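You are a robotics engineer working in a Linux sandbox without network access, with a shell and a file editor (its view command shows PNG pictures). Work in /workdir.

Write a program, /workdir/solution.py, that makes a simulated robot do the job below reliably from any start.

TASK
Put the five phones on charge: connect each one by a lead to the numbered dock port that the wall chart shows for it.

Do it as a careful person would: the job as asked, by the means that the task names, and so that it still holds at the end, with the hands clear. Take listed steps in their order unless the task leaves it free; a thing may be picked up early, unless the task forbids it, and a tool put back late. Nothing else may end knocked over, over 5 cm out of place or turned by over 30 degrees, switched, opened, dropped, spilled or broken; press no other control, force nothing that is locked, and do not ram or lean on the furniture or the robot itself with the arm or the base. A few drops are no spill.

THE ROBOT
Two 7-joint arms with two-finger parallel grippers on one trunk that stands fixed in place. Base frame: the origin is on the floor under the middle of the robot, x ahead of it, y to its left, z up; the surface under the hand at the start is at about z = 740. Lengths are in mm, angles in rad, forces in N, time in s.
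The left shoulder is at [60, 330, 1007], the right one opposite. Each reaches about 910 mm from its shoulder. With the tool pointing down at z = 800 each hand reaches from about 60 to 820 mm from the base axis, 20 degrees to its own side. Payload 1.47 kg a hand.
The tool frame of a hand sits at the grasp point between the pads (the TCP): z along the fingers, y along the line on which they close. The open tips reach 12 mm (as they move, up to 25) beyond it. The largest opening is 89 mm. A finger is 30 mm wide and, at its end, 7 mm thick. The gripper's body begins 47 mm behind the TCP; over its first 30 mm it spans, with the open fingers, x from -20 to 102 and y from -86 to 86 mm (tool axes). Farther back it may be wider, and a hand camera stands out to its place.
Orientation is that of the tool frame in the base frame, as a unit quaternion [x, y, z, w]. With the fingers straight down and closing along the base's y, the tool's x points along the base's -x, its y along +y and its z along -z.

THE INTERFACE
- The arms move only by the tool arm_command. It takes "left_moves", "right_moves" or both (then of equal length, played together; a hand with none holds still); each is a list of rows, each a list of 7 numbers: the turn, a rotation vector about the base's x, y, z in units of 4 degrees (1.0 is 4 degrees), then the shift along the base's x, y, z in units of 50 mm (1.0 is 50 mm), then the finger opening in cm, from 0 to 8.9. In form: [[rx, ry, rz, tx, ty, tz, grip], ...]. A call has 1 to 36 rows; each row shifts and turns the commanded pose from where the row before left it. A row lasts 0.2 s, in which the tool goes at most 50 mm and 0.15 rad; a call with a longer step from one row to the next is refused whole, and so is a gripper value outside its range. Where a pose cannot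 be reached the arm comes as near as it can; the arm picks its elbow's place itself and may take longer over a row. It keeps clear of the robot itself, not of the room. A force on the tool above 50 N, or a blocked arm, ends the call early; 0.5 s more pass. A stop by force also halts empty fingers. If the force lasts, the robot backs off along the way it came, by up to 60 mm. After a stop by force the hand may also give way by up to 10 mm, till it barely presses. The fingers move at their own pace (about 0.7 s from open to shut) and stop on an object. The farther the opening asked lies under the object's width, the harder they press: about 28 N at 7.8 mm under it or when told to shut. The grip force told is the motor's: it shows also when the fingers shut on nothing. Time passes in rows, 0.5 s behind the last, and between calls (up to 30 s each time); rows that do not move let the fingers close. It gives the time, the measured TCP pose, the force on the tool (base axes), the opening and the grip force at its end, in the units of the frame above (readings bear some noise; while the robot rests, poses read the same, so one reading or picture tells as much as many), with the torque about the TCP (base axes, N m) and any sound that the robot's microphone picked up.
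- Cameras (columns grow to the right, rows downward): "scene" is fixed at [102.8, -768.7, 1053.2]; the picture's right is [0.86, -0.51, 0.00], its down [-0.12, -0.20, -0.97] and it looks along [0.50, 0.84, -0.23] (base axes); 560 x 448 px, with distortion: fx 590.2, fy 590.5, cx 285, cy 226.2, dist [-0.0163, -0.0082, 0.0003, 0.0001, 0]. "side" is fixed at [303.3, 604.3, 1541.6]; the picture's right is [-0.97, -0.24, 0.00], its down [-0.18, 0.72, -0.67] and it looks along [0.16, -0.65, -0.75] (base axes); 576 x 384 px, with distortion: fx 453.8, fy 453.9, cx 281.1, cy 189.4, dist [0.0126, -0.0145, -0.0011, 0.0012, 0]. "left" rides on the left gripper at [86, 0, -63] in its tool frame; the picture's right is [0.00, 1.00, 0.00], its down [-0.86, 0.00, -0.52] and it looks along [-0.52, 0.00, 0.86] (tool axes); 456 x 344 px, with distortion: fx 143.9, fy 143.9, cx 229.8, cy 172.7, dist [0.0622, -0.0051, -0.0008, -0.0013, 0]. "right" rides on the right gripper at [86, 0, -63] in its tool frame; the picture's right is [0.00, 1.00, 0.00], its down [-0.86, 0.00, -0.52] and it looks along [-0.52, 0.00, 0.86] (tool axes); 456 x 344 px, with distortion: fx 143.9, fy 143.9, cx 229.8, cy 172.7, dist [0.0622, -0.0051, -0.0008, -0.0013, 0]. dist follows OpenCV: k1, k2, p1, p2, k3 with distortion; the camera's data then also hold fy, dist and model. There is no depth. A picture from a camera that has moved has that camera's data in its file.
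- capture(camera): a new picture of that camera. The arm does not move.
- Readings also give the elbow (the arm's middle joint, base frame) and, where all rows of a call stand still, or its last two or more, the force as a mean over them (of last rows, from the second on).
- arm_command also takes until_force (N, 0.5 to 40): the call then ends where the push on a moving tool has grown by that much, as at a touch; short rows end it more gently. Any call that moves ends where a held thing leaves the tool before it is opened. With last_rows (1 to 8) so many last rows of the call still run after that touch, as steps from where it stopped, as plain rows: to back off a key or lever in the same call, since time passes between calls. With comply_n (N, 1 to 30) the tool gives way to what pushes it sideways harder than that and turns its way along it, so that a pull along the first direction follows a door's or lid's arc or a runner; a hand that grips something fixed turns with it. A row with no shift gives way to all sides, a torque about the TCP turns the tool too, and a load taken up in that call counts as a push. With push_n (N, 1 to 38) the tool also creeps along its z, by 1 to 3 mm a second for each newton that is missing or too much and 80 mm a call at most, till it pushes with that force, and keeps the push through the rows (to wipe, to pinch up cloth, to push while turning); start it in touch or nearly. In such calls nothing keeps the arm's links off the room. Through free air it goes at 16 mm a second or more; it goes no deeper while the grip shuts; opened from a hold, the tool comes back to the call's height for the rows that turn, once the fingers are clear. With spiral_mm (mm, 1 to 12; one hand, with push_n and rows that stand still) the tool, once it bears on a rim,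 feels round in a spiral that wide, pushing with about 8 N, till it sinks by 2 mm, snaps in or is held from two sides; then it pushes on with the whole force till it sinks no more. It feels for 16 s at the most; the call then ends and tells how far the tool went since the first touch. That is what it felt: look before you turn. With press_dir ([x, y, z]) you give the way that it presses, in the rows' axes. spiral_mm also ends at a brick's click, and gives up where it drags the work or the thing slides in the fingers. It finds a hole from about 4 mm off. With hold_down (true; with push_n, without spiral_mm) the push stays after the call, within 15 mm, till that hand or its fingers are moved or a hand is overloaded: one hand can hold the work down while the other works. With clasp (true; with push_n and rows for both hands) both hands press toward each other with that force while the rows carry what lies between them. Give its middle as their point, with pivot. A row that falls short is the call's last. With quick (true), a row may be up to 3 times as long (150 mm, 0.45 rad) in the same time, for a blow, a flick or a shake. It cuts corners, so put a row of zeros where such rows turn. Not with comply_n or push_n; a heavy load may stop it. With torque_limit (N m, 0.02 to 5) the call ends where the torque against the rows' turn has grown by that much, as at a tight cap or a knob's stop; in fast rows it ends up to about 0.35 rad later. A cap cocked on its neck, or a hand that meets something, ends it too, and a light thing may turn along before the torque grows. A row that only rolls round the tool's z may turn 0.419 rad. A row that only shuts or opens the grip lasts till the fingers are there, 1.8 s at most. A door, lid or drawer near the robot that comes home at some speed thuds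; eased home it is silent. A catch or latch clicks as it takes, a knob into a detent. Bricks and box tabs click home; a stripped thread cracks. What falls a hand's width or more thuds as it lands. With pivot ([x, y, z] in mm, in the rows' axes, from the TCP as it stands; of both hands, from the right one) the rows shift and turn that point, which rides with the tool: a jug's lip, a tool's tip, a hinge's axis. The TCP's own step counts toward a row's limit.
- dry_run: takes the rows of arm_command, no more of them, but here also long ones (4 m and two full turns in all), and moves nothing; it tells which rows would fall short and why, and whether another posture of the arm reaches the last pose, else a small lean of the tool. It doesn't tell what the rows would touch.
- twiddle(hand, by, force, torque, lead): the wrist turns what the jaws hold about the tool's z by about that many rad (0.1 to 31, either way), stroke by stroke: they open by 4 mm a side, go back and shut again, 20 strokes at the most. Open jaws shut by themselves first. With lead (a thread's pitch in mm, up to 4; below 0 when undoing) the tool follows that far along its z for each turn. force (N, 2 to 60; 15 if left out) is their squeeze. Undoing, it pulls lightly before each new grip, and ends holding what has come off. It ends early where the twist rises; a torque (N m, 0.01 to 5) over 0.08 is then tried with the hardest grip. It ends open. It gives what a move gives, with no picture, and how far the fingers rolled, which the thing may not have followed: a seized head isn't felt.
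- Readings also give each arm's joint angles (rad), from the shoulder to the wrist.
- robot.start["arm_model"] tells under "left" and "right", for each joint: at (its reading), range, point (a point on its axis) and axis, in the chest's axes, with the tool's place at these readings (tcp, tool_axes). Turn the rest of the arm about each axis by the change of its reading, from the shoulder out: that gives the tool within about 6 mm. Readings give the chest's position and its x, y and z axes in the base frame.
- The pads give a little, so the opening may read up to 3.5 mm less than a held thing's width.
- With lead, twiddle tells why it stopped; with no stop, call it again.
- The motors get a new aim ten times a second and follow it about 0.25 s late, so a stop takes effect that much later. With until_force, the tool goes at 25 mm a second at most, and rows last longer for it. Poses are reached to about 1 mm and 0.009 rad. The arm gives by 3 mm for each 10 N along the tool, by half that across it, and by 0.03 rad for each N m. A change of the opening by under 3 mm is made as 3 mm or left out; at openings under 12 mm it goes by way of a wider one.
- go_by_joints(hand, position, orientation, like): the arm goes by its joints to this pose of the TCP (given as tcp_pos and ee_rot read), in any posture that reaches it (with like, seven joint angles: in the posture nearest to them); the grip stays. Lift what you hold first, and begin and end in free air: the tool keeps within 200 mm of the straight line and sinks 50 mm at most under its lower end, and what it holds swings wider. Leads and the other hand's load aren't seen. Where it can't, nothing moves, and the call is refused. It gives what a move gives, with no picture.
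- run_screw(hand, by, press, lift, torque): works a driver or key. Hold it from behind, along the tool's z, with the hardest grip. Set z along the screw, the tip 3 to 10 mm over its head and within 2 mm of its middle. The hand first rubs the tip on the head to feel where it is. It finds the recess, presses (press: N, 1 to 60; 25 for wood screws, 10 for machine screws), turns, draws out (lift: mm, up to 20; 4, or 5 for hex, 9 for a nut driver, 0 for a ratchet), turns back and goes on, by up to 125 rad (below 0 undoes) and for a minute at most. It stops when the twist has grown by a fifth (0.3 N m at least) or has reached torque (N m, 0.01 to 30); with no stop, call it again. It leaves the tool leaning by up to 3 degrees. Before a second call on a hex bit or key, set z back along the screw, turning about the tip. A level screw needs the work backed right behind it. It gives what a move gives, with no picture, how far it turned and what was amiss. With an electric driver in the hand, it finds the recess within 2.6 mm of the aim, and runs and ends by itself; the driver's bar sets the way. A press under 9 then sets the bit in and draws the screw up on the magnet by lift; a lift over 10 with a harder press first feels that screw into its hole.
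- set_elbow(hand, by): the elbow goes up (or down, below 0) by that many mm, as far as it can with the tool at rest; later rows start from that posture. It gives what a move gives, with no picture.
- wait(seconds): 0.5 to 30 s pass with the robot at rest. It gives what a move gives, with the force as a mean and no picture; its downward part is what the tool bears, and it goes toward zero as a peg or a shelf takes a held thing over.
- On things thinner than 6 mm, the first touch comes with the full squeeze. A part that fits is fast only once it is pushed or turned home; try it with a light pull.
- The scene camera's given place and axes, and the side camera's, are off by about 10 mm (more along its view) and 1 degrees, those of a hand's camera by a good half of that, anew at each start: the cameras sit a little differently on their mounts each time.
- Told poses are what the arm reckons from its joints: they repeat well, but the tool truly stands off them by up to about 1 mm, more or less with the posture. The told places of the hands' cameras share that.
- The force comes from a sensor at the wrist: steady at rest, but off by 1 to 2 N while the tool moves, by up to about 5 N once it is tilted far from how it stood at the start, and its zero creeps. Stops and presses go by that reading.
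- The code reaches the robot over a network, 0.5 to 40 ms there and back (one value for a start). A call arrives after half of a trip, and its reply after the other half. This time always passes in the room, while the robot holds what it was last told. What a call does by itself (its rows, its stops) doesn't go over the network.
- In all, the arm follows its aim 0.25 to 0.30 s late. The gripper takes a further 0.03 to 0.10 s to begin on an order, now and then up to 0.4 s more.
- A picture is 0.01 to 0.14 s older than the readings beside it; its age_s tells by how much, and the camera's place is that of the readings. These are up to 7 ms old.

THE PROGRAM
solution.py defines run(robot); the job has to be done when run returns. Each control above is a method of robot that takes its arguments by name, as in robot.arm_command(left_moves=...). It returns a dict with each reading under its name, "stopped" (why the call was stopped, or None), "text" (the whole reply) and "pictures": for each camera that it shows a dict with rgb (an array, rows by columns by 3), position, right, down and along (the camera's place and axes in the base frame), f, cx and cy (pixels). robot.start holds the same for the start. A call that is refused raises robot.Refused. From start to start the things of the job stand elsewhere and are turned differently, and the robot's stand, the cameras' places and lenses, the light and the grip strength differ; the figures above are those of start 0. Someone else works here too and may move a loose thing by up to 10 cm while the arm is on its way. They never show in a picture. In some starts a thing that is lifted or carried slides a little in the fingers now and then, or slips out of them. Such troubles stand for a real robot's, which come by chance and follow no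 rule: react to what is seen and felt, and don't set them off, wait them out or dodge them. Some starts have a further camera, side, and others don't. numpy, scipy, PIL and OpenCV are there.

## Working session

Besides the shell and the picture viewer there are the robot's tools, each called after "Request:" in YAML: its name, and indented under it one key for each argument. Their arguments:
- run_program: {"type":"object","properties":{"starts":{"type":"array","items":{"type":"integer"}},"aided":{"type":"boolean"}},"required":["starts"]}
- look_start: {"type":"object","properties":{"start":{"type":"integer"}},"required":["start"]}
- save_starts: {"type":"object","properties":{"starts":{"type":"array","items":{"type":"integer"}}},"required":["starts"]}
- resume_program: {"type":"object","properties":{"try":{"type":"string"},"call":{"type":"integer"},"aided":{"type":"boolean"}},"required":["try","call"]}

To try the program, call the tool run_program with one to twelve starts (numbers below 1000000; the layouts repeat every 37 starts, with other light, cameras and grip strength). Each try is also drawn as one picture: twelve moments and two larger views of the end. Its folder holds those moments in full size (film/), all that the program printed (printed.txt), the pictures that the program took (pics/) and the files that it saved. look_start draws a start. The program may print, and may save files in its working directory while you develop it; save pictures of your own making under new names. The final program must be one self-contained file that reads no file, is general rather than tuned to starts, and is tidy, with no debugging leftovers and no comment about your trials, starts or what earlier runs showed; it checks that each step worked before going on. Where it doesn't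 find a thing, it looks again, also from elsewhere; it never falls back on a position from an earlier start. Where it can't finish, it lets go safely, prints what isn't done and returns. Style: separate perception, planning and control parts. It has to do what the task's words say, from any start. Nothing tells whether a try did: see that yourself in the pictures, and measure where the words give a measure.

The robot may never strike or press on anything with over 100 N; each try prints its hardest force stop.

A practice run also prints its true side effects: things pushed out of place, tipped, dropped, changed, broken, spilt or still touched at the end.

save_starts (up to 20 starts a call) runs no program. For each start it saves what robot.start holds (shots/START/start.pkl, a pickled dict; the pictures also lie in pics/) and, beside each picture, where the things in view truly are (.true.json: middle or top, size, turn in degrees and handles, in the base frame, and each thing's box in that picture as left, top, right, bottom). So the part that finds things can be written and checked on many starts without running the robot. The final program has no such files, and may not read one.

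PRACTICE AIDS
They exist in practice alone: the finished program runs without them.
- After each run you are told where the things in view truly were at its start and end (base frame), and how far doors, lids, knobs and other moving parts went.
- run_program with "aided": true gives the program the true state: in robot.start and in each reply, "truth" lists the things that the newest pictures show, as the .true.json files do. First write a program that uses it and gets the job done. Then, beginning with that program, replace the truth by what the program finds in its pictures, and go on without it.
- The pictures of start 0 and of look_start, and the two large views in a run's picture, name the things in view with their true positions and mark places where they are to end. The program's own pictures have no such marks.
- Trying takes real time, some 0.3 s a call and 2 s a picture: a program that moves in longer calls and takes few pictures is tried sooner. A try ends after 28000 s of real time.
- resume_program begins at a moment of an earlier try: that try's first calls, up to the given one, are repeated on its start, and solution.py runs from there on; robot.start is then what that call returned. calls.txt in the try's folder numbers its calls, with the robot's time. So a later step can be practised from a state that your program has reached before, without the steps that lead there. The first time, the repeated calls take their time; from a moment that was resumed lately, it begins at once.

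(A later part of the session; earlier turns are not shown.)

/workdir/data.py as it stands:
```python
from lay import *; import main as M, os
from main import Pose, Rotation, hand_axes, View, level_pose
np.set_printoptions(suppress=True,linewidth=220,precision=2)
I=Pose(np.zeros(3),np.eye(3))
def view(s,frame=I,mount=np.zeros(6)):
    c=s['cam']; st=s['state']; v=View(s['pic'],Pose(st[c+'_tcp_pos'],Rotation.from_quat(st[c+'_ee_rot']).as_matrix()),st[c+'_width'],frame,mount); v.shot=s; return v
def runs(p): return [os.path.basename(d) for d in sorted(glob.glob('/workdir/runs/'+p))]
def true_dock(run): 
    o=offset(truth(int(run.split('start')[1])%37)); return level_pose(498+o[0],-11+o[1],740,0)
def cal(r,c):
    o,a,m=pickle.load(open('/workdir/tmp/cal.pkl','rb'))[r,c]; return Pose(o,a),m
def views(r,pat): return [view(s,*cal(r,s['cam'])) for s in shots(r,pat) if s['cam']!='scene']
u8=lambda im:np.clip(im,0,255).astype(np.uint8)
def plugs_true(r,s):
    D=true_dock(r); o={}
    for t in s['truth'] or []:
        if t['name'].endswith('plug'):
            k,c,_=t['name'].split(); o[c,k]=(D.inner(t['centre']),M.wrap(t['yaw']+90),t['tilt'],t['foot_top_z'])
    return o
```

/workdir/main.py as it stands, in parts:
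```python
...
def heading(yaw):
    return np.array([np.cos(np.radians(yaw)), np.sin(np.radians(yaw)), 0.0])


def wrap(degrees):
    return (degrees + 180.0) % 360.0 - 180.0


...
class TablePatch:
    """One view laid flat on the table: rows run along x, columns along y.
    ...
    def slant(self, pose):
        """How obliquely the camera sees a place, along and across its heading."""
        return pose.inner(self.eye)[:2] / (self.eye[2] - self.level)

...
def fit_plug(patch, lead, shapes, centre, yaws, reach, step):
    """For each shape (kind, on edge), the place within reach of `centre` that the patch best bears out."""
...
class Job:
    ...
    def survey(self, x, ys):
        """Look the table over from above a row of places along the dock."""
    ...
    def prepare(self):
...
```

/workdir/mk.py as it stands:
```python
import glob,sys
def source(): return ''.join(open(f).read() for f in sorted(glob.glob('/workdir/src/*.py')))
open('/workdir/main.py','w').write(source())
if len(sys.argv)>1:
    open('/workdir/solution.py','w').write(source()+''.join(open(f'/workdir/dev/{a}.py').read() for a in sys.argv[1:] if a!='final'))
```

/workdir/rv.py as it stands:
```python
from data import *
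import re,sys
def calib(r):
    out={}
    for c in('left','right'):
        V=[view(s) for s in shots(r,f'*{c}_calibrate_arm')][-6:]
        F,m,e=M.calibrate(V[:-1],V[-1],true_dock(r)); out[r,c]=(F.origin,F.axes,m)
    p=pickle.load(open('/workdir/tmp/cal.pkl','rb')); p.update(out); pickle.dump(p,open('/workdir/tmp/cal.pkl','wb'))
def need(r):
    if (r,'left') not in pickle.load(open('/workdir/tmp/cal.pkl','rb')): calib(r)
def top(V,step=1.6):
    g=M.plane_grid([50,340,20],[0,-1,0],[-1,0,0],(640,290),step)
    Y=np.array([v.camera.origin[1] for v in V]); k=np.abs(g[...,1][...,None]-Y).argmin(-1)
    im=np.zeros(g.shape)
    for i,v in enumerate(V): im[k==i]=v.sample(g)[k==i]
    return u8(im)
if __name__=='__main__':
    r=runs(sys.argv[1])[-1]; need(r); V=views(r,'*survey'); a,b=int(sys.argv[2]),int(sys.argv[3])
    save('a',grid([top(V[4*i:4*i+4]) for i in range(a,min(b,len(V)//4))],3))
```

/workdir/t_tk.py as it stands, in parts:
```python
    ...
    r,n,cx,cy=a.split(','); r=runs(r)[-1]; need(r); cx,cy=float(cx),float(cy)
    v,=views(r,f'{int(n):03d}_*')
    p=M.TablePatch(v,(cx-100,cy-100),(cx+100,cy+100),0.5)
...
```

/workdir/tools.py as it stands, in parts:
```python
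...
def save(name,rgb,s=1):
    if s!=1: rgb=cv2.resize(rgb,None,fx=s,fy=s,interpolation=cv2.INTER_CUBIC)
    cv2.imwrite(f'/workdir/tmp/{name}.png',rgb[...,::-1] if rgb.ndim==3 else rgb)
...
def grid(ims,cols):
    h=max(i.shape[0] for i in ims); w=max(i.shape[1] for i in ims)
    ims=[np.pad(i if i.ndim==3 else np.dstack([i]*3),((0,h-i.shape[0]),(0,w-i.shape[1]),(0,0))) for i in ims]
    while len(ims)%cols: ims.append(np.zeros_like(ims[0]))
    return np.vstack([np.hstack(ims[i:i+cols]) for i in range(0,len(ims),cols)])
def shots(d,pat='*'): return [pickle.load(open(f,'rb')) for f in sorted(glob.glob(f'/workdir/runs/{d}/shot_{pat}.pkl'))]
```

```bash
cd /workdir && cat > t_pitch.py <<'EOF'
from rv import *
def pitch(a,pa,b,pb):
    n=[np.cross(M.heading(p.yaw),q.eye-(p.centre+[0,0,q.level])) for p,q in((a,pa),(b,pb))]
    d=np.cross(*n); d*=np.sign(d@M.heading(a.yaw)); d/=np.linalg.norm(d)
    return -np.degrees(np.arcsin(d[2])),np.degrees(np.arctan2(d[1],d[0]))
L={l.name:l for l in M.LEADS}; K={k.name:k for k in (M.WIDE,M.SLIM,M.ROUND)}
rows=[]
for r in sys.argv[1:]:
    need(r); V=views(r,'*'); 
    for i,v in enumerate(V):
        if v.shot['tag']!='inspect' or i<5: continue
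        T=plugs_true(r,v.shot)
        for (c,k),(cen,yaw,tilt,zz) in T.items():
            if np.linalg.norm(cen[:2]-v.camera.origin[:2])>45 or cen[0]>-25: continue
            if abs(yaw)>120: yaw=M.wrap(yaw+180)
            for w in V[i-4:i]:
                if w.shot['tag']!='survey': continue
                t2=plugs_true(r,w.shot).get((c,k))
                if t2 is None or np.linalg.norm(t2[0]-cen)>1.5: continue
                F=[]
                for u in (v,w):
                    p=M.TablePatch(u,cen[:2]-70,cen[:2]+70,.5)
                    f,=M.fit_plug(p,L[c],[(K[k],False)],cen,yaw+np.arange(-24,25,1),9,.5); F+=[f,p]
                s=F[3].slant(F[0].pose)-F[1].slant(F[0].pose)
                if .4<abs(s[1])<.9 and abs(s[0])<.6:
                    print(r,i+1,c,k,'true',90-tilt,zz,'meas %.1f yaw %.0f/%.0f'%(*pitch(*F),yaw),'slant',s,'fit %.2f %.2f'%(F[0].fit,F[2].fit),v.shot['cam'][0],w.shot['cam'][0])
EOF
python t_pitch.py 017_start34 017_start10 017_start31 016_start26 016_start24 2>&1 | cut -c1-150 | head -70
```

```text
017_start34 20 white wide true 0 [740.0, 749.0] meas -2.3 yaw -22/-23 slant [ 0.05 -0.43] fit 0.93 0.81 l l
017_start34 21 white slim true 0 [740.0, 748.0] meas -2.5 yaw -23/-23 slant [ 0.31 -0.79] fit 0.88 0.74 l l
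017_start34 22 black wide true 0 [740.0, 749.0] meas -4.8 yaw -21/-20 slant [ 0.18 -0.42] fit 0.75 0.59 l l
017_start34 23 black slim true 0 [740.0, 748.0] meas 0.0 yaw -20/-20 slant [-0.06  0.46] fit 0.72 0.75 l l
017_start34 34 grey round true 0 [740.0, 749.0] meas -13.1 yaw 10/10 slant [0.06 0.46] fit 0.50 0.30 r r
017_start34 36 pink slim true 0 [740.0, 748.0] meas 0.0 yaw 0/0 slant [-0.02  0.63] fit 0.77 0.66 r l
017_start34 57 purple wide true 0 [740.0, 749.0] meas -3.0 yaw 29/29 slant [0.37 0.67] fit 0.77 0.60 l l
017_start34 57 purple wide true 0 [740.0, 749.0] meas -3.9 yaw 29/29 slant [-0.27 -0.53] fit 0.77 0.57 l r
017_start34 79 purple wide true 0 [740.0, 749.0] meas -4.4 yaw 23/23 slant [0.28 0.9 ] fit 0.77 0.63 l l
017_start34 79 purple slim true 0 [739.0, 752.0] meas -1.1 yaw 18/19 slant [0.19 0.89] fit 0.76 0.67 l l
017_start34 85 purple slim true 0 [739.0, 752.0] meas -1.1 yaw 22/23 slant [0.28 0.88] fit 0.77 0.69 l l
017_start34 91 purple slim true 0 [739.0, 752.0] meas -0.0 yaw 15/15 slant [-0.19 -0.4 ] fit 0.75 0.54 l r
017_start34 97 purple slim true 0 [739.0, 753.0] meas -1.1 yaw 22/22 slant [0.27 0.88] fit 0.75 0.68 l l
017_start34 103 purple slim true 0 [739.0, 752.0] meas -1.1 yaw 21/21 slant [0.25 0.88] fit 0.74 0.69 l l
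017_start34 109 purple slim true 0 [739.0, 753.0] meas -2.3 yaw 24/24 slant [0.32 0.86] fit 0.76 0.69 l l
017_start34 115 purple slim true 0 [739.0, 753.0] meas -7.7 yaw 15/15 slant [-0.16 -0.4 ] fit 0.76 0.51 l r
017_start34 121 purple slim true 0 [739.0, 753.0] meas -3.3 yaw 18/17 slant [0.22 0.9 ] fit 0.73 0.68 l l
017_start34 126 purple slim true 9 [738.0, 757.0] meas 11.2 yaw 58/62 slant [-0.42 -0.62] fit 0.76 0.51 l r
017_start34 132 purple wide true 0 [740.0, 749.0] meas -5.0 yaw 8/8 slant [-0.13 -0.4 ] fit 0.75 0.65 l r
017_start34 132 purple slim true 0 [739.0, 753.0] meas 1.1 yaw -4/-3 slant [-0.13  0.9 ] fit 0.74 0.62 l l
017_start34 132 purple slim true 0 [739.0, 753.0] meas -4.4 yaw -4/-3 slant [-0.01 -0.45] fit 0.74 0.39 l r
017_start34 138 purple wide true 0 [740.0, 749.0] meas -4.9 yaw 6/7 slant [-0.12 -0.41] fit 0.75 0.59 l r
017_start34 138 purple slim true 0 [739.0, 753.0] meas -2.2 yaw -2/-2 slant [-0.03 -0.45] fit 0.74 0.42 l r
017_start10 20 white wide true 2 [740.0, 751.0] meas -1.7 yaw -1/-1 slant [ 0.29 -0.58] fit 0.92 0.73 l l
017_start10 26 pink slim true 0 [740.0, 748.0] meas 0.0 yaw 14/13 slant [0.27 0.4 ] fit 0.85 0.74 r l
017_start10 26 pink slim true 0 [740.0, 748.0] meas -1.1 yaw 14/13 slant [-0.04 -0.88] fit 0.85 0.80 r r
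017_start10 41 grey round true 0 [740.0, 749.0] meas -9.0 yaw 0/1 slant [-0.02  0.45] fit 0.56 0.36 r r
017_start10 43 pink slim true 0 [740.0, 748.0] meas -2.8 yaw 8/9 slant [-0.06 -0.73] fit 0.79 0.70 r r
017_start10 60 black wide true 0 [740.0, 749.0] meas -3.8 yaw -12/-13 slant [-0.09 -0.54] fit 0.77 0.60 l l
017_start10 65 black wide true 0 [740.0, 749.0] meas -1.6 yaw -8/-9 slant [ 0.41 -0.63] fit 0.77 0.62 l l
017_start10 76 white slim true 0 [739.0, 754.0] meas 8.4 yaw 31/30 slant [-0.42 -0.44] fit 0.72 0.37 l l
017_start10 81 white slim true 0 [739.0, 754.0] meas 8.4 yaw 31/30 slant [-0.42 -0.44] fit 0.72 0.36 l l
017_start10 86 white slim true 0 [739.0, 754.0] meas 8.3 yaw 31/30 slant [-0.42 -0.44] fit 0.72 0.36 l l
017_start10 98 white slim true 1 [739.0, 752.0] meas 1.8 yaw 28/28 slant [-0.23 -0.53] fit 0.88 0.56 l l
017_start10 118 white slim true 0 [739.0, 753.0] meas 4.3 yaw 33/34 slant [-0.38 -0.68] fit 0.80 0.24 l l
017_start10 124 white slim true 0 [739.0, 754.0] meas -10.5 yaw -7/-6 slant [ 0.07 -0.75] fit 0.47 0.45 l l
017_start31 20 white wide true 0 [740.0, 749.0] meas -3.7 yaw 24/24 slant [-0.01 -0.81] fit 0.93 0.43 l l
017_start31 34 grey round true 0 [740.0, 749.0] meas -4.7 yaw 1/0 slant [-0.01  0.43] fit 0.61 0.53 r r
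017_start31 36 pink slim true 0 [740.0, 748.0] meas -3.7 yaw -2/-3 slant [0.01 0.55] fit 0.80 0.68 r l
016_start26 20 white wide true 0 [740.0, 749.0] meas -2.7 yaw 3/3 slant [ 0.19 -0.74] fit 0.88 0.65 l l
016_start26 21 white slim true 0 [740.0, 748.0] meas -22.1 yaw -9/-8 slant [ 0.29 -0.46] fit 0.86 0.77 l l
016_start26 22 purple wide true 0 [740.0, 749.0] meas -2.8 yaw 13/13 slant [0.05 0.73] fit 0.77 0.64 r l
016_start26 23 black wide true 0 [740.0, 749.0] meas 1.2 yaw -13/-13 slant [0.05 0.84] fit 0.91 0.83 l l
016_start26 33 purple wide true 0 [740.0, 749.0] meas -6.8 yaw 20/20 slant [-0.1  -0.46] fit 0.82 0.71 l l
016_start26 34 black wide true 0 [740.0, 749.0] meas -7.9 yaw -38/-39 slant [-0.32  0.68] fit 0.88 0.80 l l
016_start26 39 black wide true -8 [744.0, 760.0] meas -8.4 yaw 0/1 slant [0.01 0.48] fit 0.97 0.91 l l
016_start26 39 black wide true -8 [744.0, 760.0] meas -9.2 yaw 0/1 slant [ 0.07 -0.76] fit 0.97 0.90 l r
016_start26 44 white slim true 0 [740.0, 748.0] meas -1.2 yaw -0/0 slant [-0.01 -0.82] fit 0.88 0.49 l l
016_start26 46 purple slim true -1 [740.0, 748.0] meas -2.3 yaw 21/20 slant [-0.3  -0.87] fit 0.77 0.64 l r
016_start26 53 black wide true -8 [744.0, 760.0] meas -8.0 yaw 4/5 slant [0.06 0.5 ] fit 0.97 0.91 l l
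016_start26 53 black wide true -8 [744.0, 760.0] meas -9.4 yaw 4/5 slant [ 0.02 -0.75] fit 0.97 0.92 l r
016_start24 20 black wide true 0 [740.0, 749.0] meas -4.2 yaw 17/16 slant [-0.13 -0.48] fit 0.83 0.62 l l
016_start24 22 pink wide true 0 [740.0, 749.0] meas -3.3 yaw 16/16 slant [0.4  0.61] fit 0.87 0.72 l l
016_start24 32 pink slim true 0 [740.0, 748.0] meas -1.5 yaw 14/14 slant [0.25 0.69] fit 0.84 0.72 l l
016_start24 32 pink slim true 0 [740.0, 748.0] meas -1.8 yaw 14/14 slant [-0.04 -0.58] fit 0.84 0.69 l r
016_start24 37 white slim true 0 [740.0, 748.0] meas -2.3 yaw -13/-14 slant [ 0.27 -0.87] fit 0.91 0.49 l l
016_start24 59 black wide true 8 [738.0, 757.0] meas 10.3 yaw 43/44 slant [-0.11 -0.64] fit 0.85 0.73 l l
016_start24 65 black wide true 14 [737.0, 762.0] meas 18.9 yaw 39/44 slant [-0.04 -0.67] fit 0.77 0.55 l l
016_start24 71 white wide true 0 [740.0, 749.0] meas -2.0 yaw -29/-30 slant [ 0.26 -0.49] fit 0.92 0.69 l l
016_start24 78 black wide true 16 [737.0, 764.0] meas 10.9 yaw 39/42 slant [-0.06 -0.5 ] fit -0.02 -0.01 l l
016_start24 99 black wide true 16 [737.0, 764.0] meas 11.0 yaw 39/42 slant [-0.06 -0.49] fit -0.02 -0.01 l l
016_start24 133 black wide true 16 [737.0, 764.0] meas 9.1 yaw 38/42 slant [-0.05 -0.5 ] fit -0.02 -0.01 l l
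```

```bash
cd /workdir && grep -E "^(INSPECT|GRIP|HELD|PUSH|SEATED)" runs/017_start34/log.txt | sed -n '27,200p' | sed "s/purple lead's slim plug into phone 3 from the left//" | cut -c1-120 | grep -v -E "white|black" | head -50;  grep -E "^(INSPECT|GRIP|HELD|PUSH|SEATED)" runs/017_start10/log.txt | tail -30 | head -22| sed "s/white lead's slim plug into phone 1 from the left//" | cut -c1-120
```

```text
INSPECT True [-60.5  43.4] 68  0.74 err [0.8 0. ] -2 [739.0, 753.0]
GRIP  rest 1.4 width 12.8 crowding 0 run 0.0
HELD pre [-5.7  0.3 20.2] (1.0, 81, [784.0, 798.0])
PUSH jammed  (0, 0) [7.3 1.  2.1]
INSPECT True [-85.8  68.8] 58  0.78 err [1.4 0.2] 0 [740.0, 749.0]
INSPECT True [-41.6  46.9] 55  0.77 err [ 0.5 -0.2] 1 [738.0, 756.0]
INSPECT True [-54.6  66.6] 30  0.8 err [0.6 0.3] 0 [740.0, 749.0]
INSPECT True [-118.1   79.7] 69  0.76 err [ 0.7 -0.7] 0 [739.0, 752.0]
GRIP  rest 1.1 width 12.8 crowding 0 run 18.0
HELD pre [-4.7  0.4 20.4] (0.0, 90, [784.0, 797.0])
PUSH jammed  (0, 1.4) [-2.3 -0.2  0.6]
INSPECT True [-75.2  73.1] 29  0.79 err [1.4 0.4] 0 [740.0, 749.0]
INSPECT True [-46.1  57.1] 40  0.78 err [-0.   0.1] 0 [739.0, 752.0]
GRIP  rest 1.2 width 12.5 crowding 0 run -18.0
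HELD pre [-4.8  0.4 20.8] (1.0, 89, [784.0, 797.0])
PUSH rim  (-2.8, 0) [-2.5 -3.1 -3. ]
INSPECT True [-72.4 156.6] 2  0.73 err [ 1.1 -0.5] 0 [740.0, 748.0]
HELD pre [-5.5  0.5 21.7] (0.0, 90, [785.0, 793.0])
INSPECT True [-72.5 259.7] -1  0.91 err [1.1 0.5] 0 [740.0, 748.0]
INSPECT True [-72.5 276.1] 0  0.91 err [2. 0.] 0 [740.0, 748.0]
HELD pre [-5.6  0.6 21.2] (0.0, 90, [785.0, 793.0])
INSPECT True [-71.4 312.8] -8  0.93 err [0.9 0.5] 0 [740.0, 749.0]
HELD pre [-6.7  0.1 20.9] (0.0, 90, [755.0, 764.0])
INSPECT True [-110.4  230.4] 42  0.72 err [1.9 0.6] 0 [740.0, 749.0]
HELD pre [-7.   0.2 21.8] (0.0, 90, [755.0, 764.0])
INSPECT True [-54.5  40.9] 25  0.77 err [0.4 0.1] 0 [739.0, 752.0]
GRIP  rest 1.5 width 12.5 crowding 0 run 0.0
HELD pre [-4.7  0.1 21.1] (0.0, 90, [784.0, 797.0])
PUSH rim  (-2.8, 0) [-2.7 -3.7 -0.9]
INSPECT True [-53.1  34.8] 18  0.79 err [0.1 0.4] 1 [739.0, 752.0]
GRIP  rest 1.4 width 12.5 crowding 0 run 0.0
HELD pre [-5.  -0.1 20.5] (0.0, 90, [784.0, 797.0])
PUSH rim  (-2.8, 0) [-3.  -3.9 -1.8]
INSPECT True [-58.2  35.8] 22  0.79 err [0.6 1.3] 1 [739.0, 752.0]
GRIP  rest 1.4 width 12.5 crowding 0 run 0.0
HELD pre [-4.7  0.5 20.7] (0.0, 90, [783.0, 797.0])
PUSH rim  (-2.8, 0) [-3.3 -3.6 -0.9]
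INSPECT True [-51.7  31.2] 15  0.78 err [ 0.5 -0.2] 0 [739.0, 752.0]
GRIP  rest 1.3 width 12.5 crowding 0 run 0.0
HELD pre [-4.1 -0.1 21. ] (0.0, 90, [783.0, 797.0])
PUSH rim  (-2.8, 0) [-3.6 -3.3 -0.8]
INSPECT True [-59.5  36.8] 22  0.78 err [0.4 0.2] 0 [739.0, 753.0]
GRIP  rest 1.2 width 11.2 crowding 0 run 36.0
HELD pre [-5.7  0.3 20.5] (0.0, 90, [783.0, 798.0])
PUSH rim  (-2.8, 0) [-2.9 -3.8 -0. ]
INSPECT True [-58.4  36.2] 21  0.77 err [ 0.2 -0.1] 0 [739.0, 752.0]
GRIP  rest 2.0 width 11.5 crowding 2 run -18.0
HELD pre [-5.1  0.2 21.6] (0.0, 90, [783.0, 797.0])
PUSH rim  (-2.8, 0) [-3.7 -3.4 -1. ]
INSPECT True [-64.7  36.8] 24  0.79 err [-0.3  0.6] 0 [739.0, 753.0]
GRIP black lead's wide plug into port 4 rest 1.1 width 16.0 crowding 0 run 0.0
HELD pre [-5.8 -0.  21.5] (0.0, 90, [756.0, 765.0])
SEATED black lead's wide plug into port 4 (0, 0) [6.7 0.1 0.1]
INSPECT True [-141.1  183.9] 108  0.9 err [ 0.1 -0.7] 0 [739.0, 752.0]
INSPECT True [-102.3  230.3] 65  0.85 err [ 1.1 -0.6] -1 [738.0, 753.0]
GRIP  rest 1.2 width 11.2 crowding 0 run 0.0
HELD pre [-4.7 -0.4 20.9] (0.0, 90, [783.0, 798.0])
PUSH rim  (-2.8, 0) [-4.2 -3.8 -1.7]
INSPECT True [-51.4 219.2] 31  0.74 err [-0.  -0.3] -1 [739.0, 754.0]
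INSPECT True [-51.5 219.1] 31  0.75 err [ 0.1 -0.2] -1 [739.0, 754.0]
INSPECT True [-51.6 219.2] 31  0.75 err [ 0.1 -0.4] -1 [739.0, 754.0]
INSPECT True [-124.4  233.4] 112  0.9 err [ 0.3 -1.3] 176 [738.0, 755.0]
INSPECT True [-41.2 210.7] 15 EDGE 0.52 err [ 0.1 -3. ] -179 [738.0, 755.0]
INSPECT True [-90.  214.9] 28  0.89 err [ 0.7 -0.2] -180 [739.0, 752.0]
GRIP  rest 1.4 width 12.9 crowding 3 run 0.0
HELD pre [-5.1 -0.  21. ] (-180.0, 89, [784.0, 796.0])
PUSH jammed  (-1.4, 0.7) [-3.4 -2.5 -4.2]
INSPECT True [-47.7 219.5] -5  0.82 err [0.4 0.5] -180 [738.0, 753.0]
INSPECT True [-92.6 260. ] 33  0.83 err [ 0.4 -0.2] -179 [739.0, 753.0]
GRIP  rest 1.3 width 11.2 crowding 0 run 0.0
HELD pre [-5.2 -0.1 19.6] (-180.0, 90, [783.0, 798.0])
PUSH jammed  (1.4, 0.7) [-3.  -0.6 -2.9]
```

```bash
cd /workdir && cat > t_crop.py <<'EOF'
from rv import *
r=sys.argv[1]; ims=[]
for n in sys.argv[2:]:
    s,=shots(r,f'{int(n):03d}_*'); im=s['pic']['rgb']
    y0,y1,x0,x1=(80,220,160,300) if s['tag']=='pre' else (130,300,145,315)
    im=cv2.resize(np.ascontiguousarray(im[y0:y1,x0:x1]),(400,400),interpolation=cv2.INTER_CUBIC); cv2.putText(im,n,(4,16),0,.6,(255,0,0),2); ims.append(im)
save('a',grid(ims,3))
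EOF
ls runs/017_start34 | grep -E "inspect|pre" | sed -n '23,50p' | sed 's/shot_//;s/.pkl//;s/_left//;s/_right//' | tr '\n' ' '; python t_crop.py 017_start34 42 43 58 59 79 80
```

```text
050_inspect 051_inspect 052_pre 057_inspect 058_inspect 059_pre 064_inspect 065_pre 066_inspect 067_inspect 068_pre 069_inspect 070_pre 071_inspect 072_pre 073_inspect 074_pre 079_inspect 080_pre 085_inspect 086_pre 091_inspect 092_pre 097_inspect 098_pre 103_inspect 104_pre 109_inspect 
```

View /workdir/tmp/a.png

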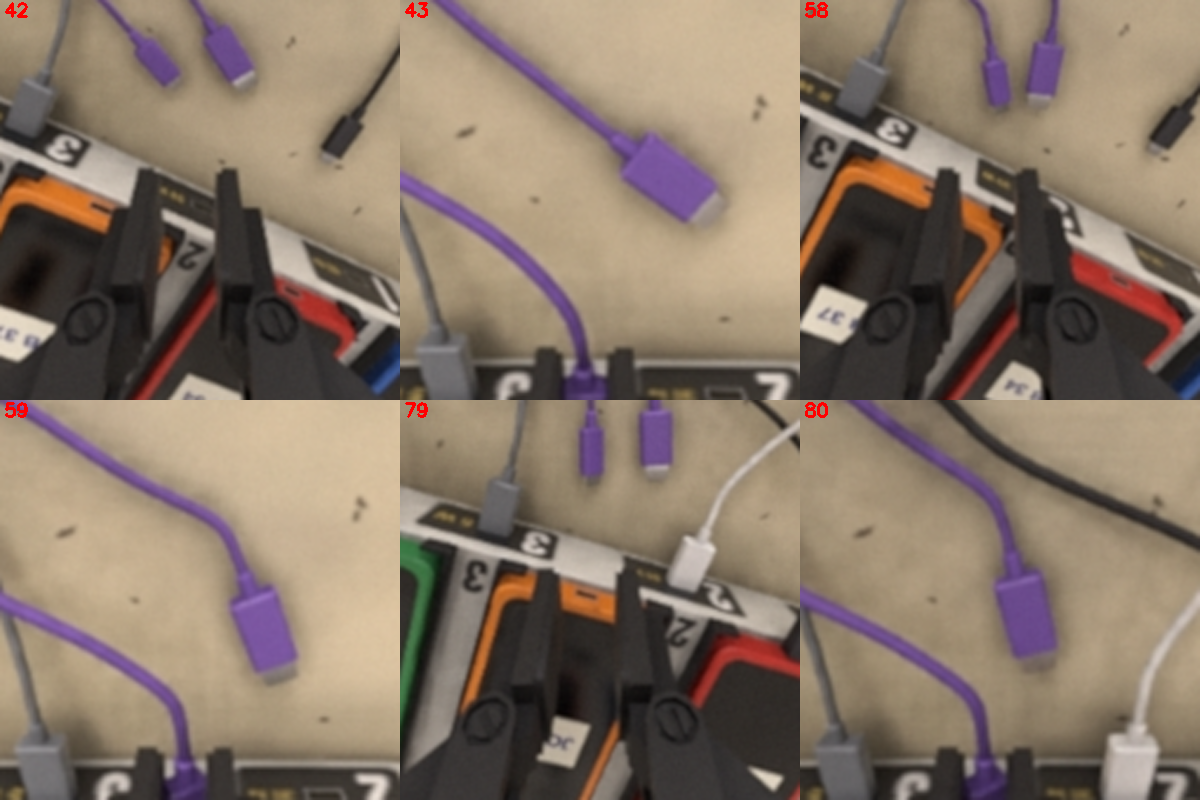

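```bash
cd /workdir && cat > t_crop.py <<'EOF'
from rv import *
ims=[]
for a in sys.argv[1:]:
  r,*ns=a.split(',')
  for n in ns:
    s,=shots(r,f'{int(n):03d}_*'); im=s['pic']['rgb']
    y0,y1,x0,x1=(195,245,205,255)
    im=cv2.resize(np.ascontiguousarray(im[y0:y1,x0:x1]),(300,300),interpolation=cv2.INTER_CUBIC); cv2.putText(im,n,(4,16),0,.6,(255,0,0),2); ims.append(im)
save('a',grid(ims,4))
EOF
ls runs/017_start10 | grep -E "pre" | sed 's/shot_//;s/.pkl//;s/_left//;s/_right//' | tr '\n' ' '; python t_crop.py 017_start34,43,52,59,80,104,110,65,68 017_start10,71,99,119 017_start31,43
```

```text
042_pre 044_pre 046_pre 048_pre 050_pre 052_pre 054_pre 066_pre 071_pre 099_pre 119_pre 
```

View /workdir/tmp/a.png

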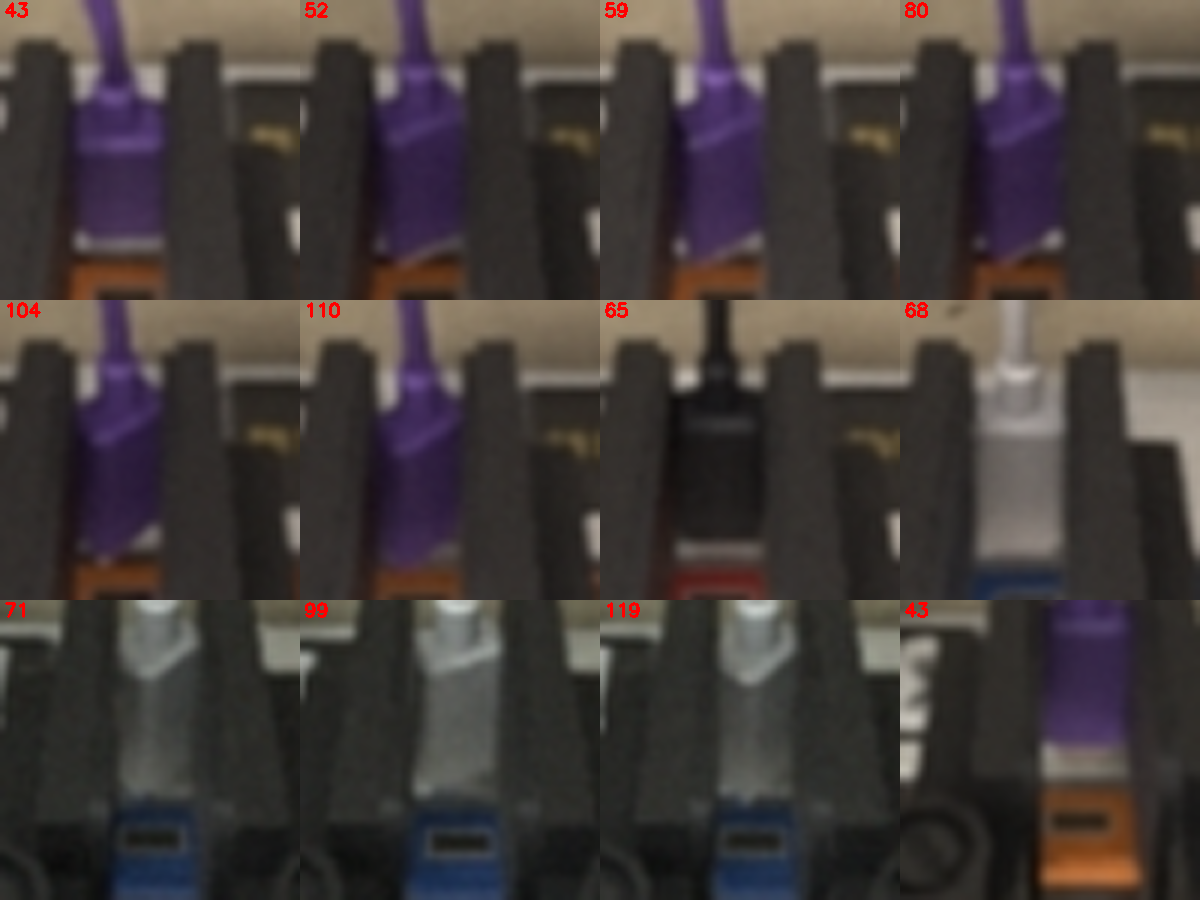

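```bash
cd /workdir && cat > dev/surv.py <<'EOF'

def dev_run(robot):
    job=Job(robot); job.prepare(); job.survey(-160,(215,75,-65,-205))
EOF
python mk.py dbg wrap surv
```

```text
(no output)
```

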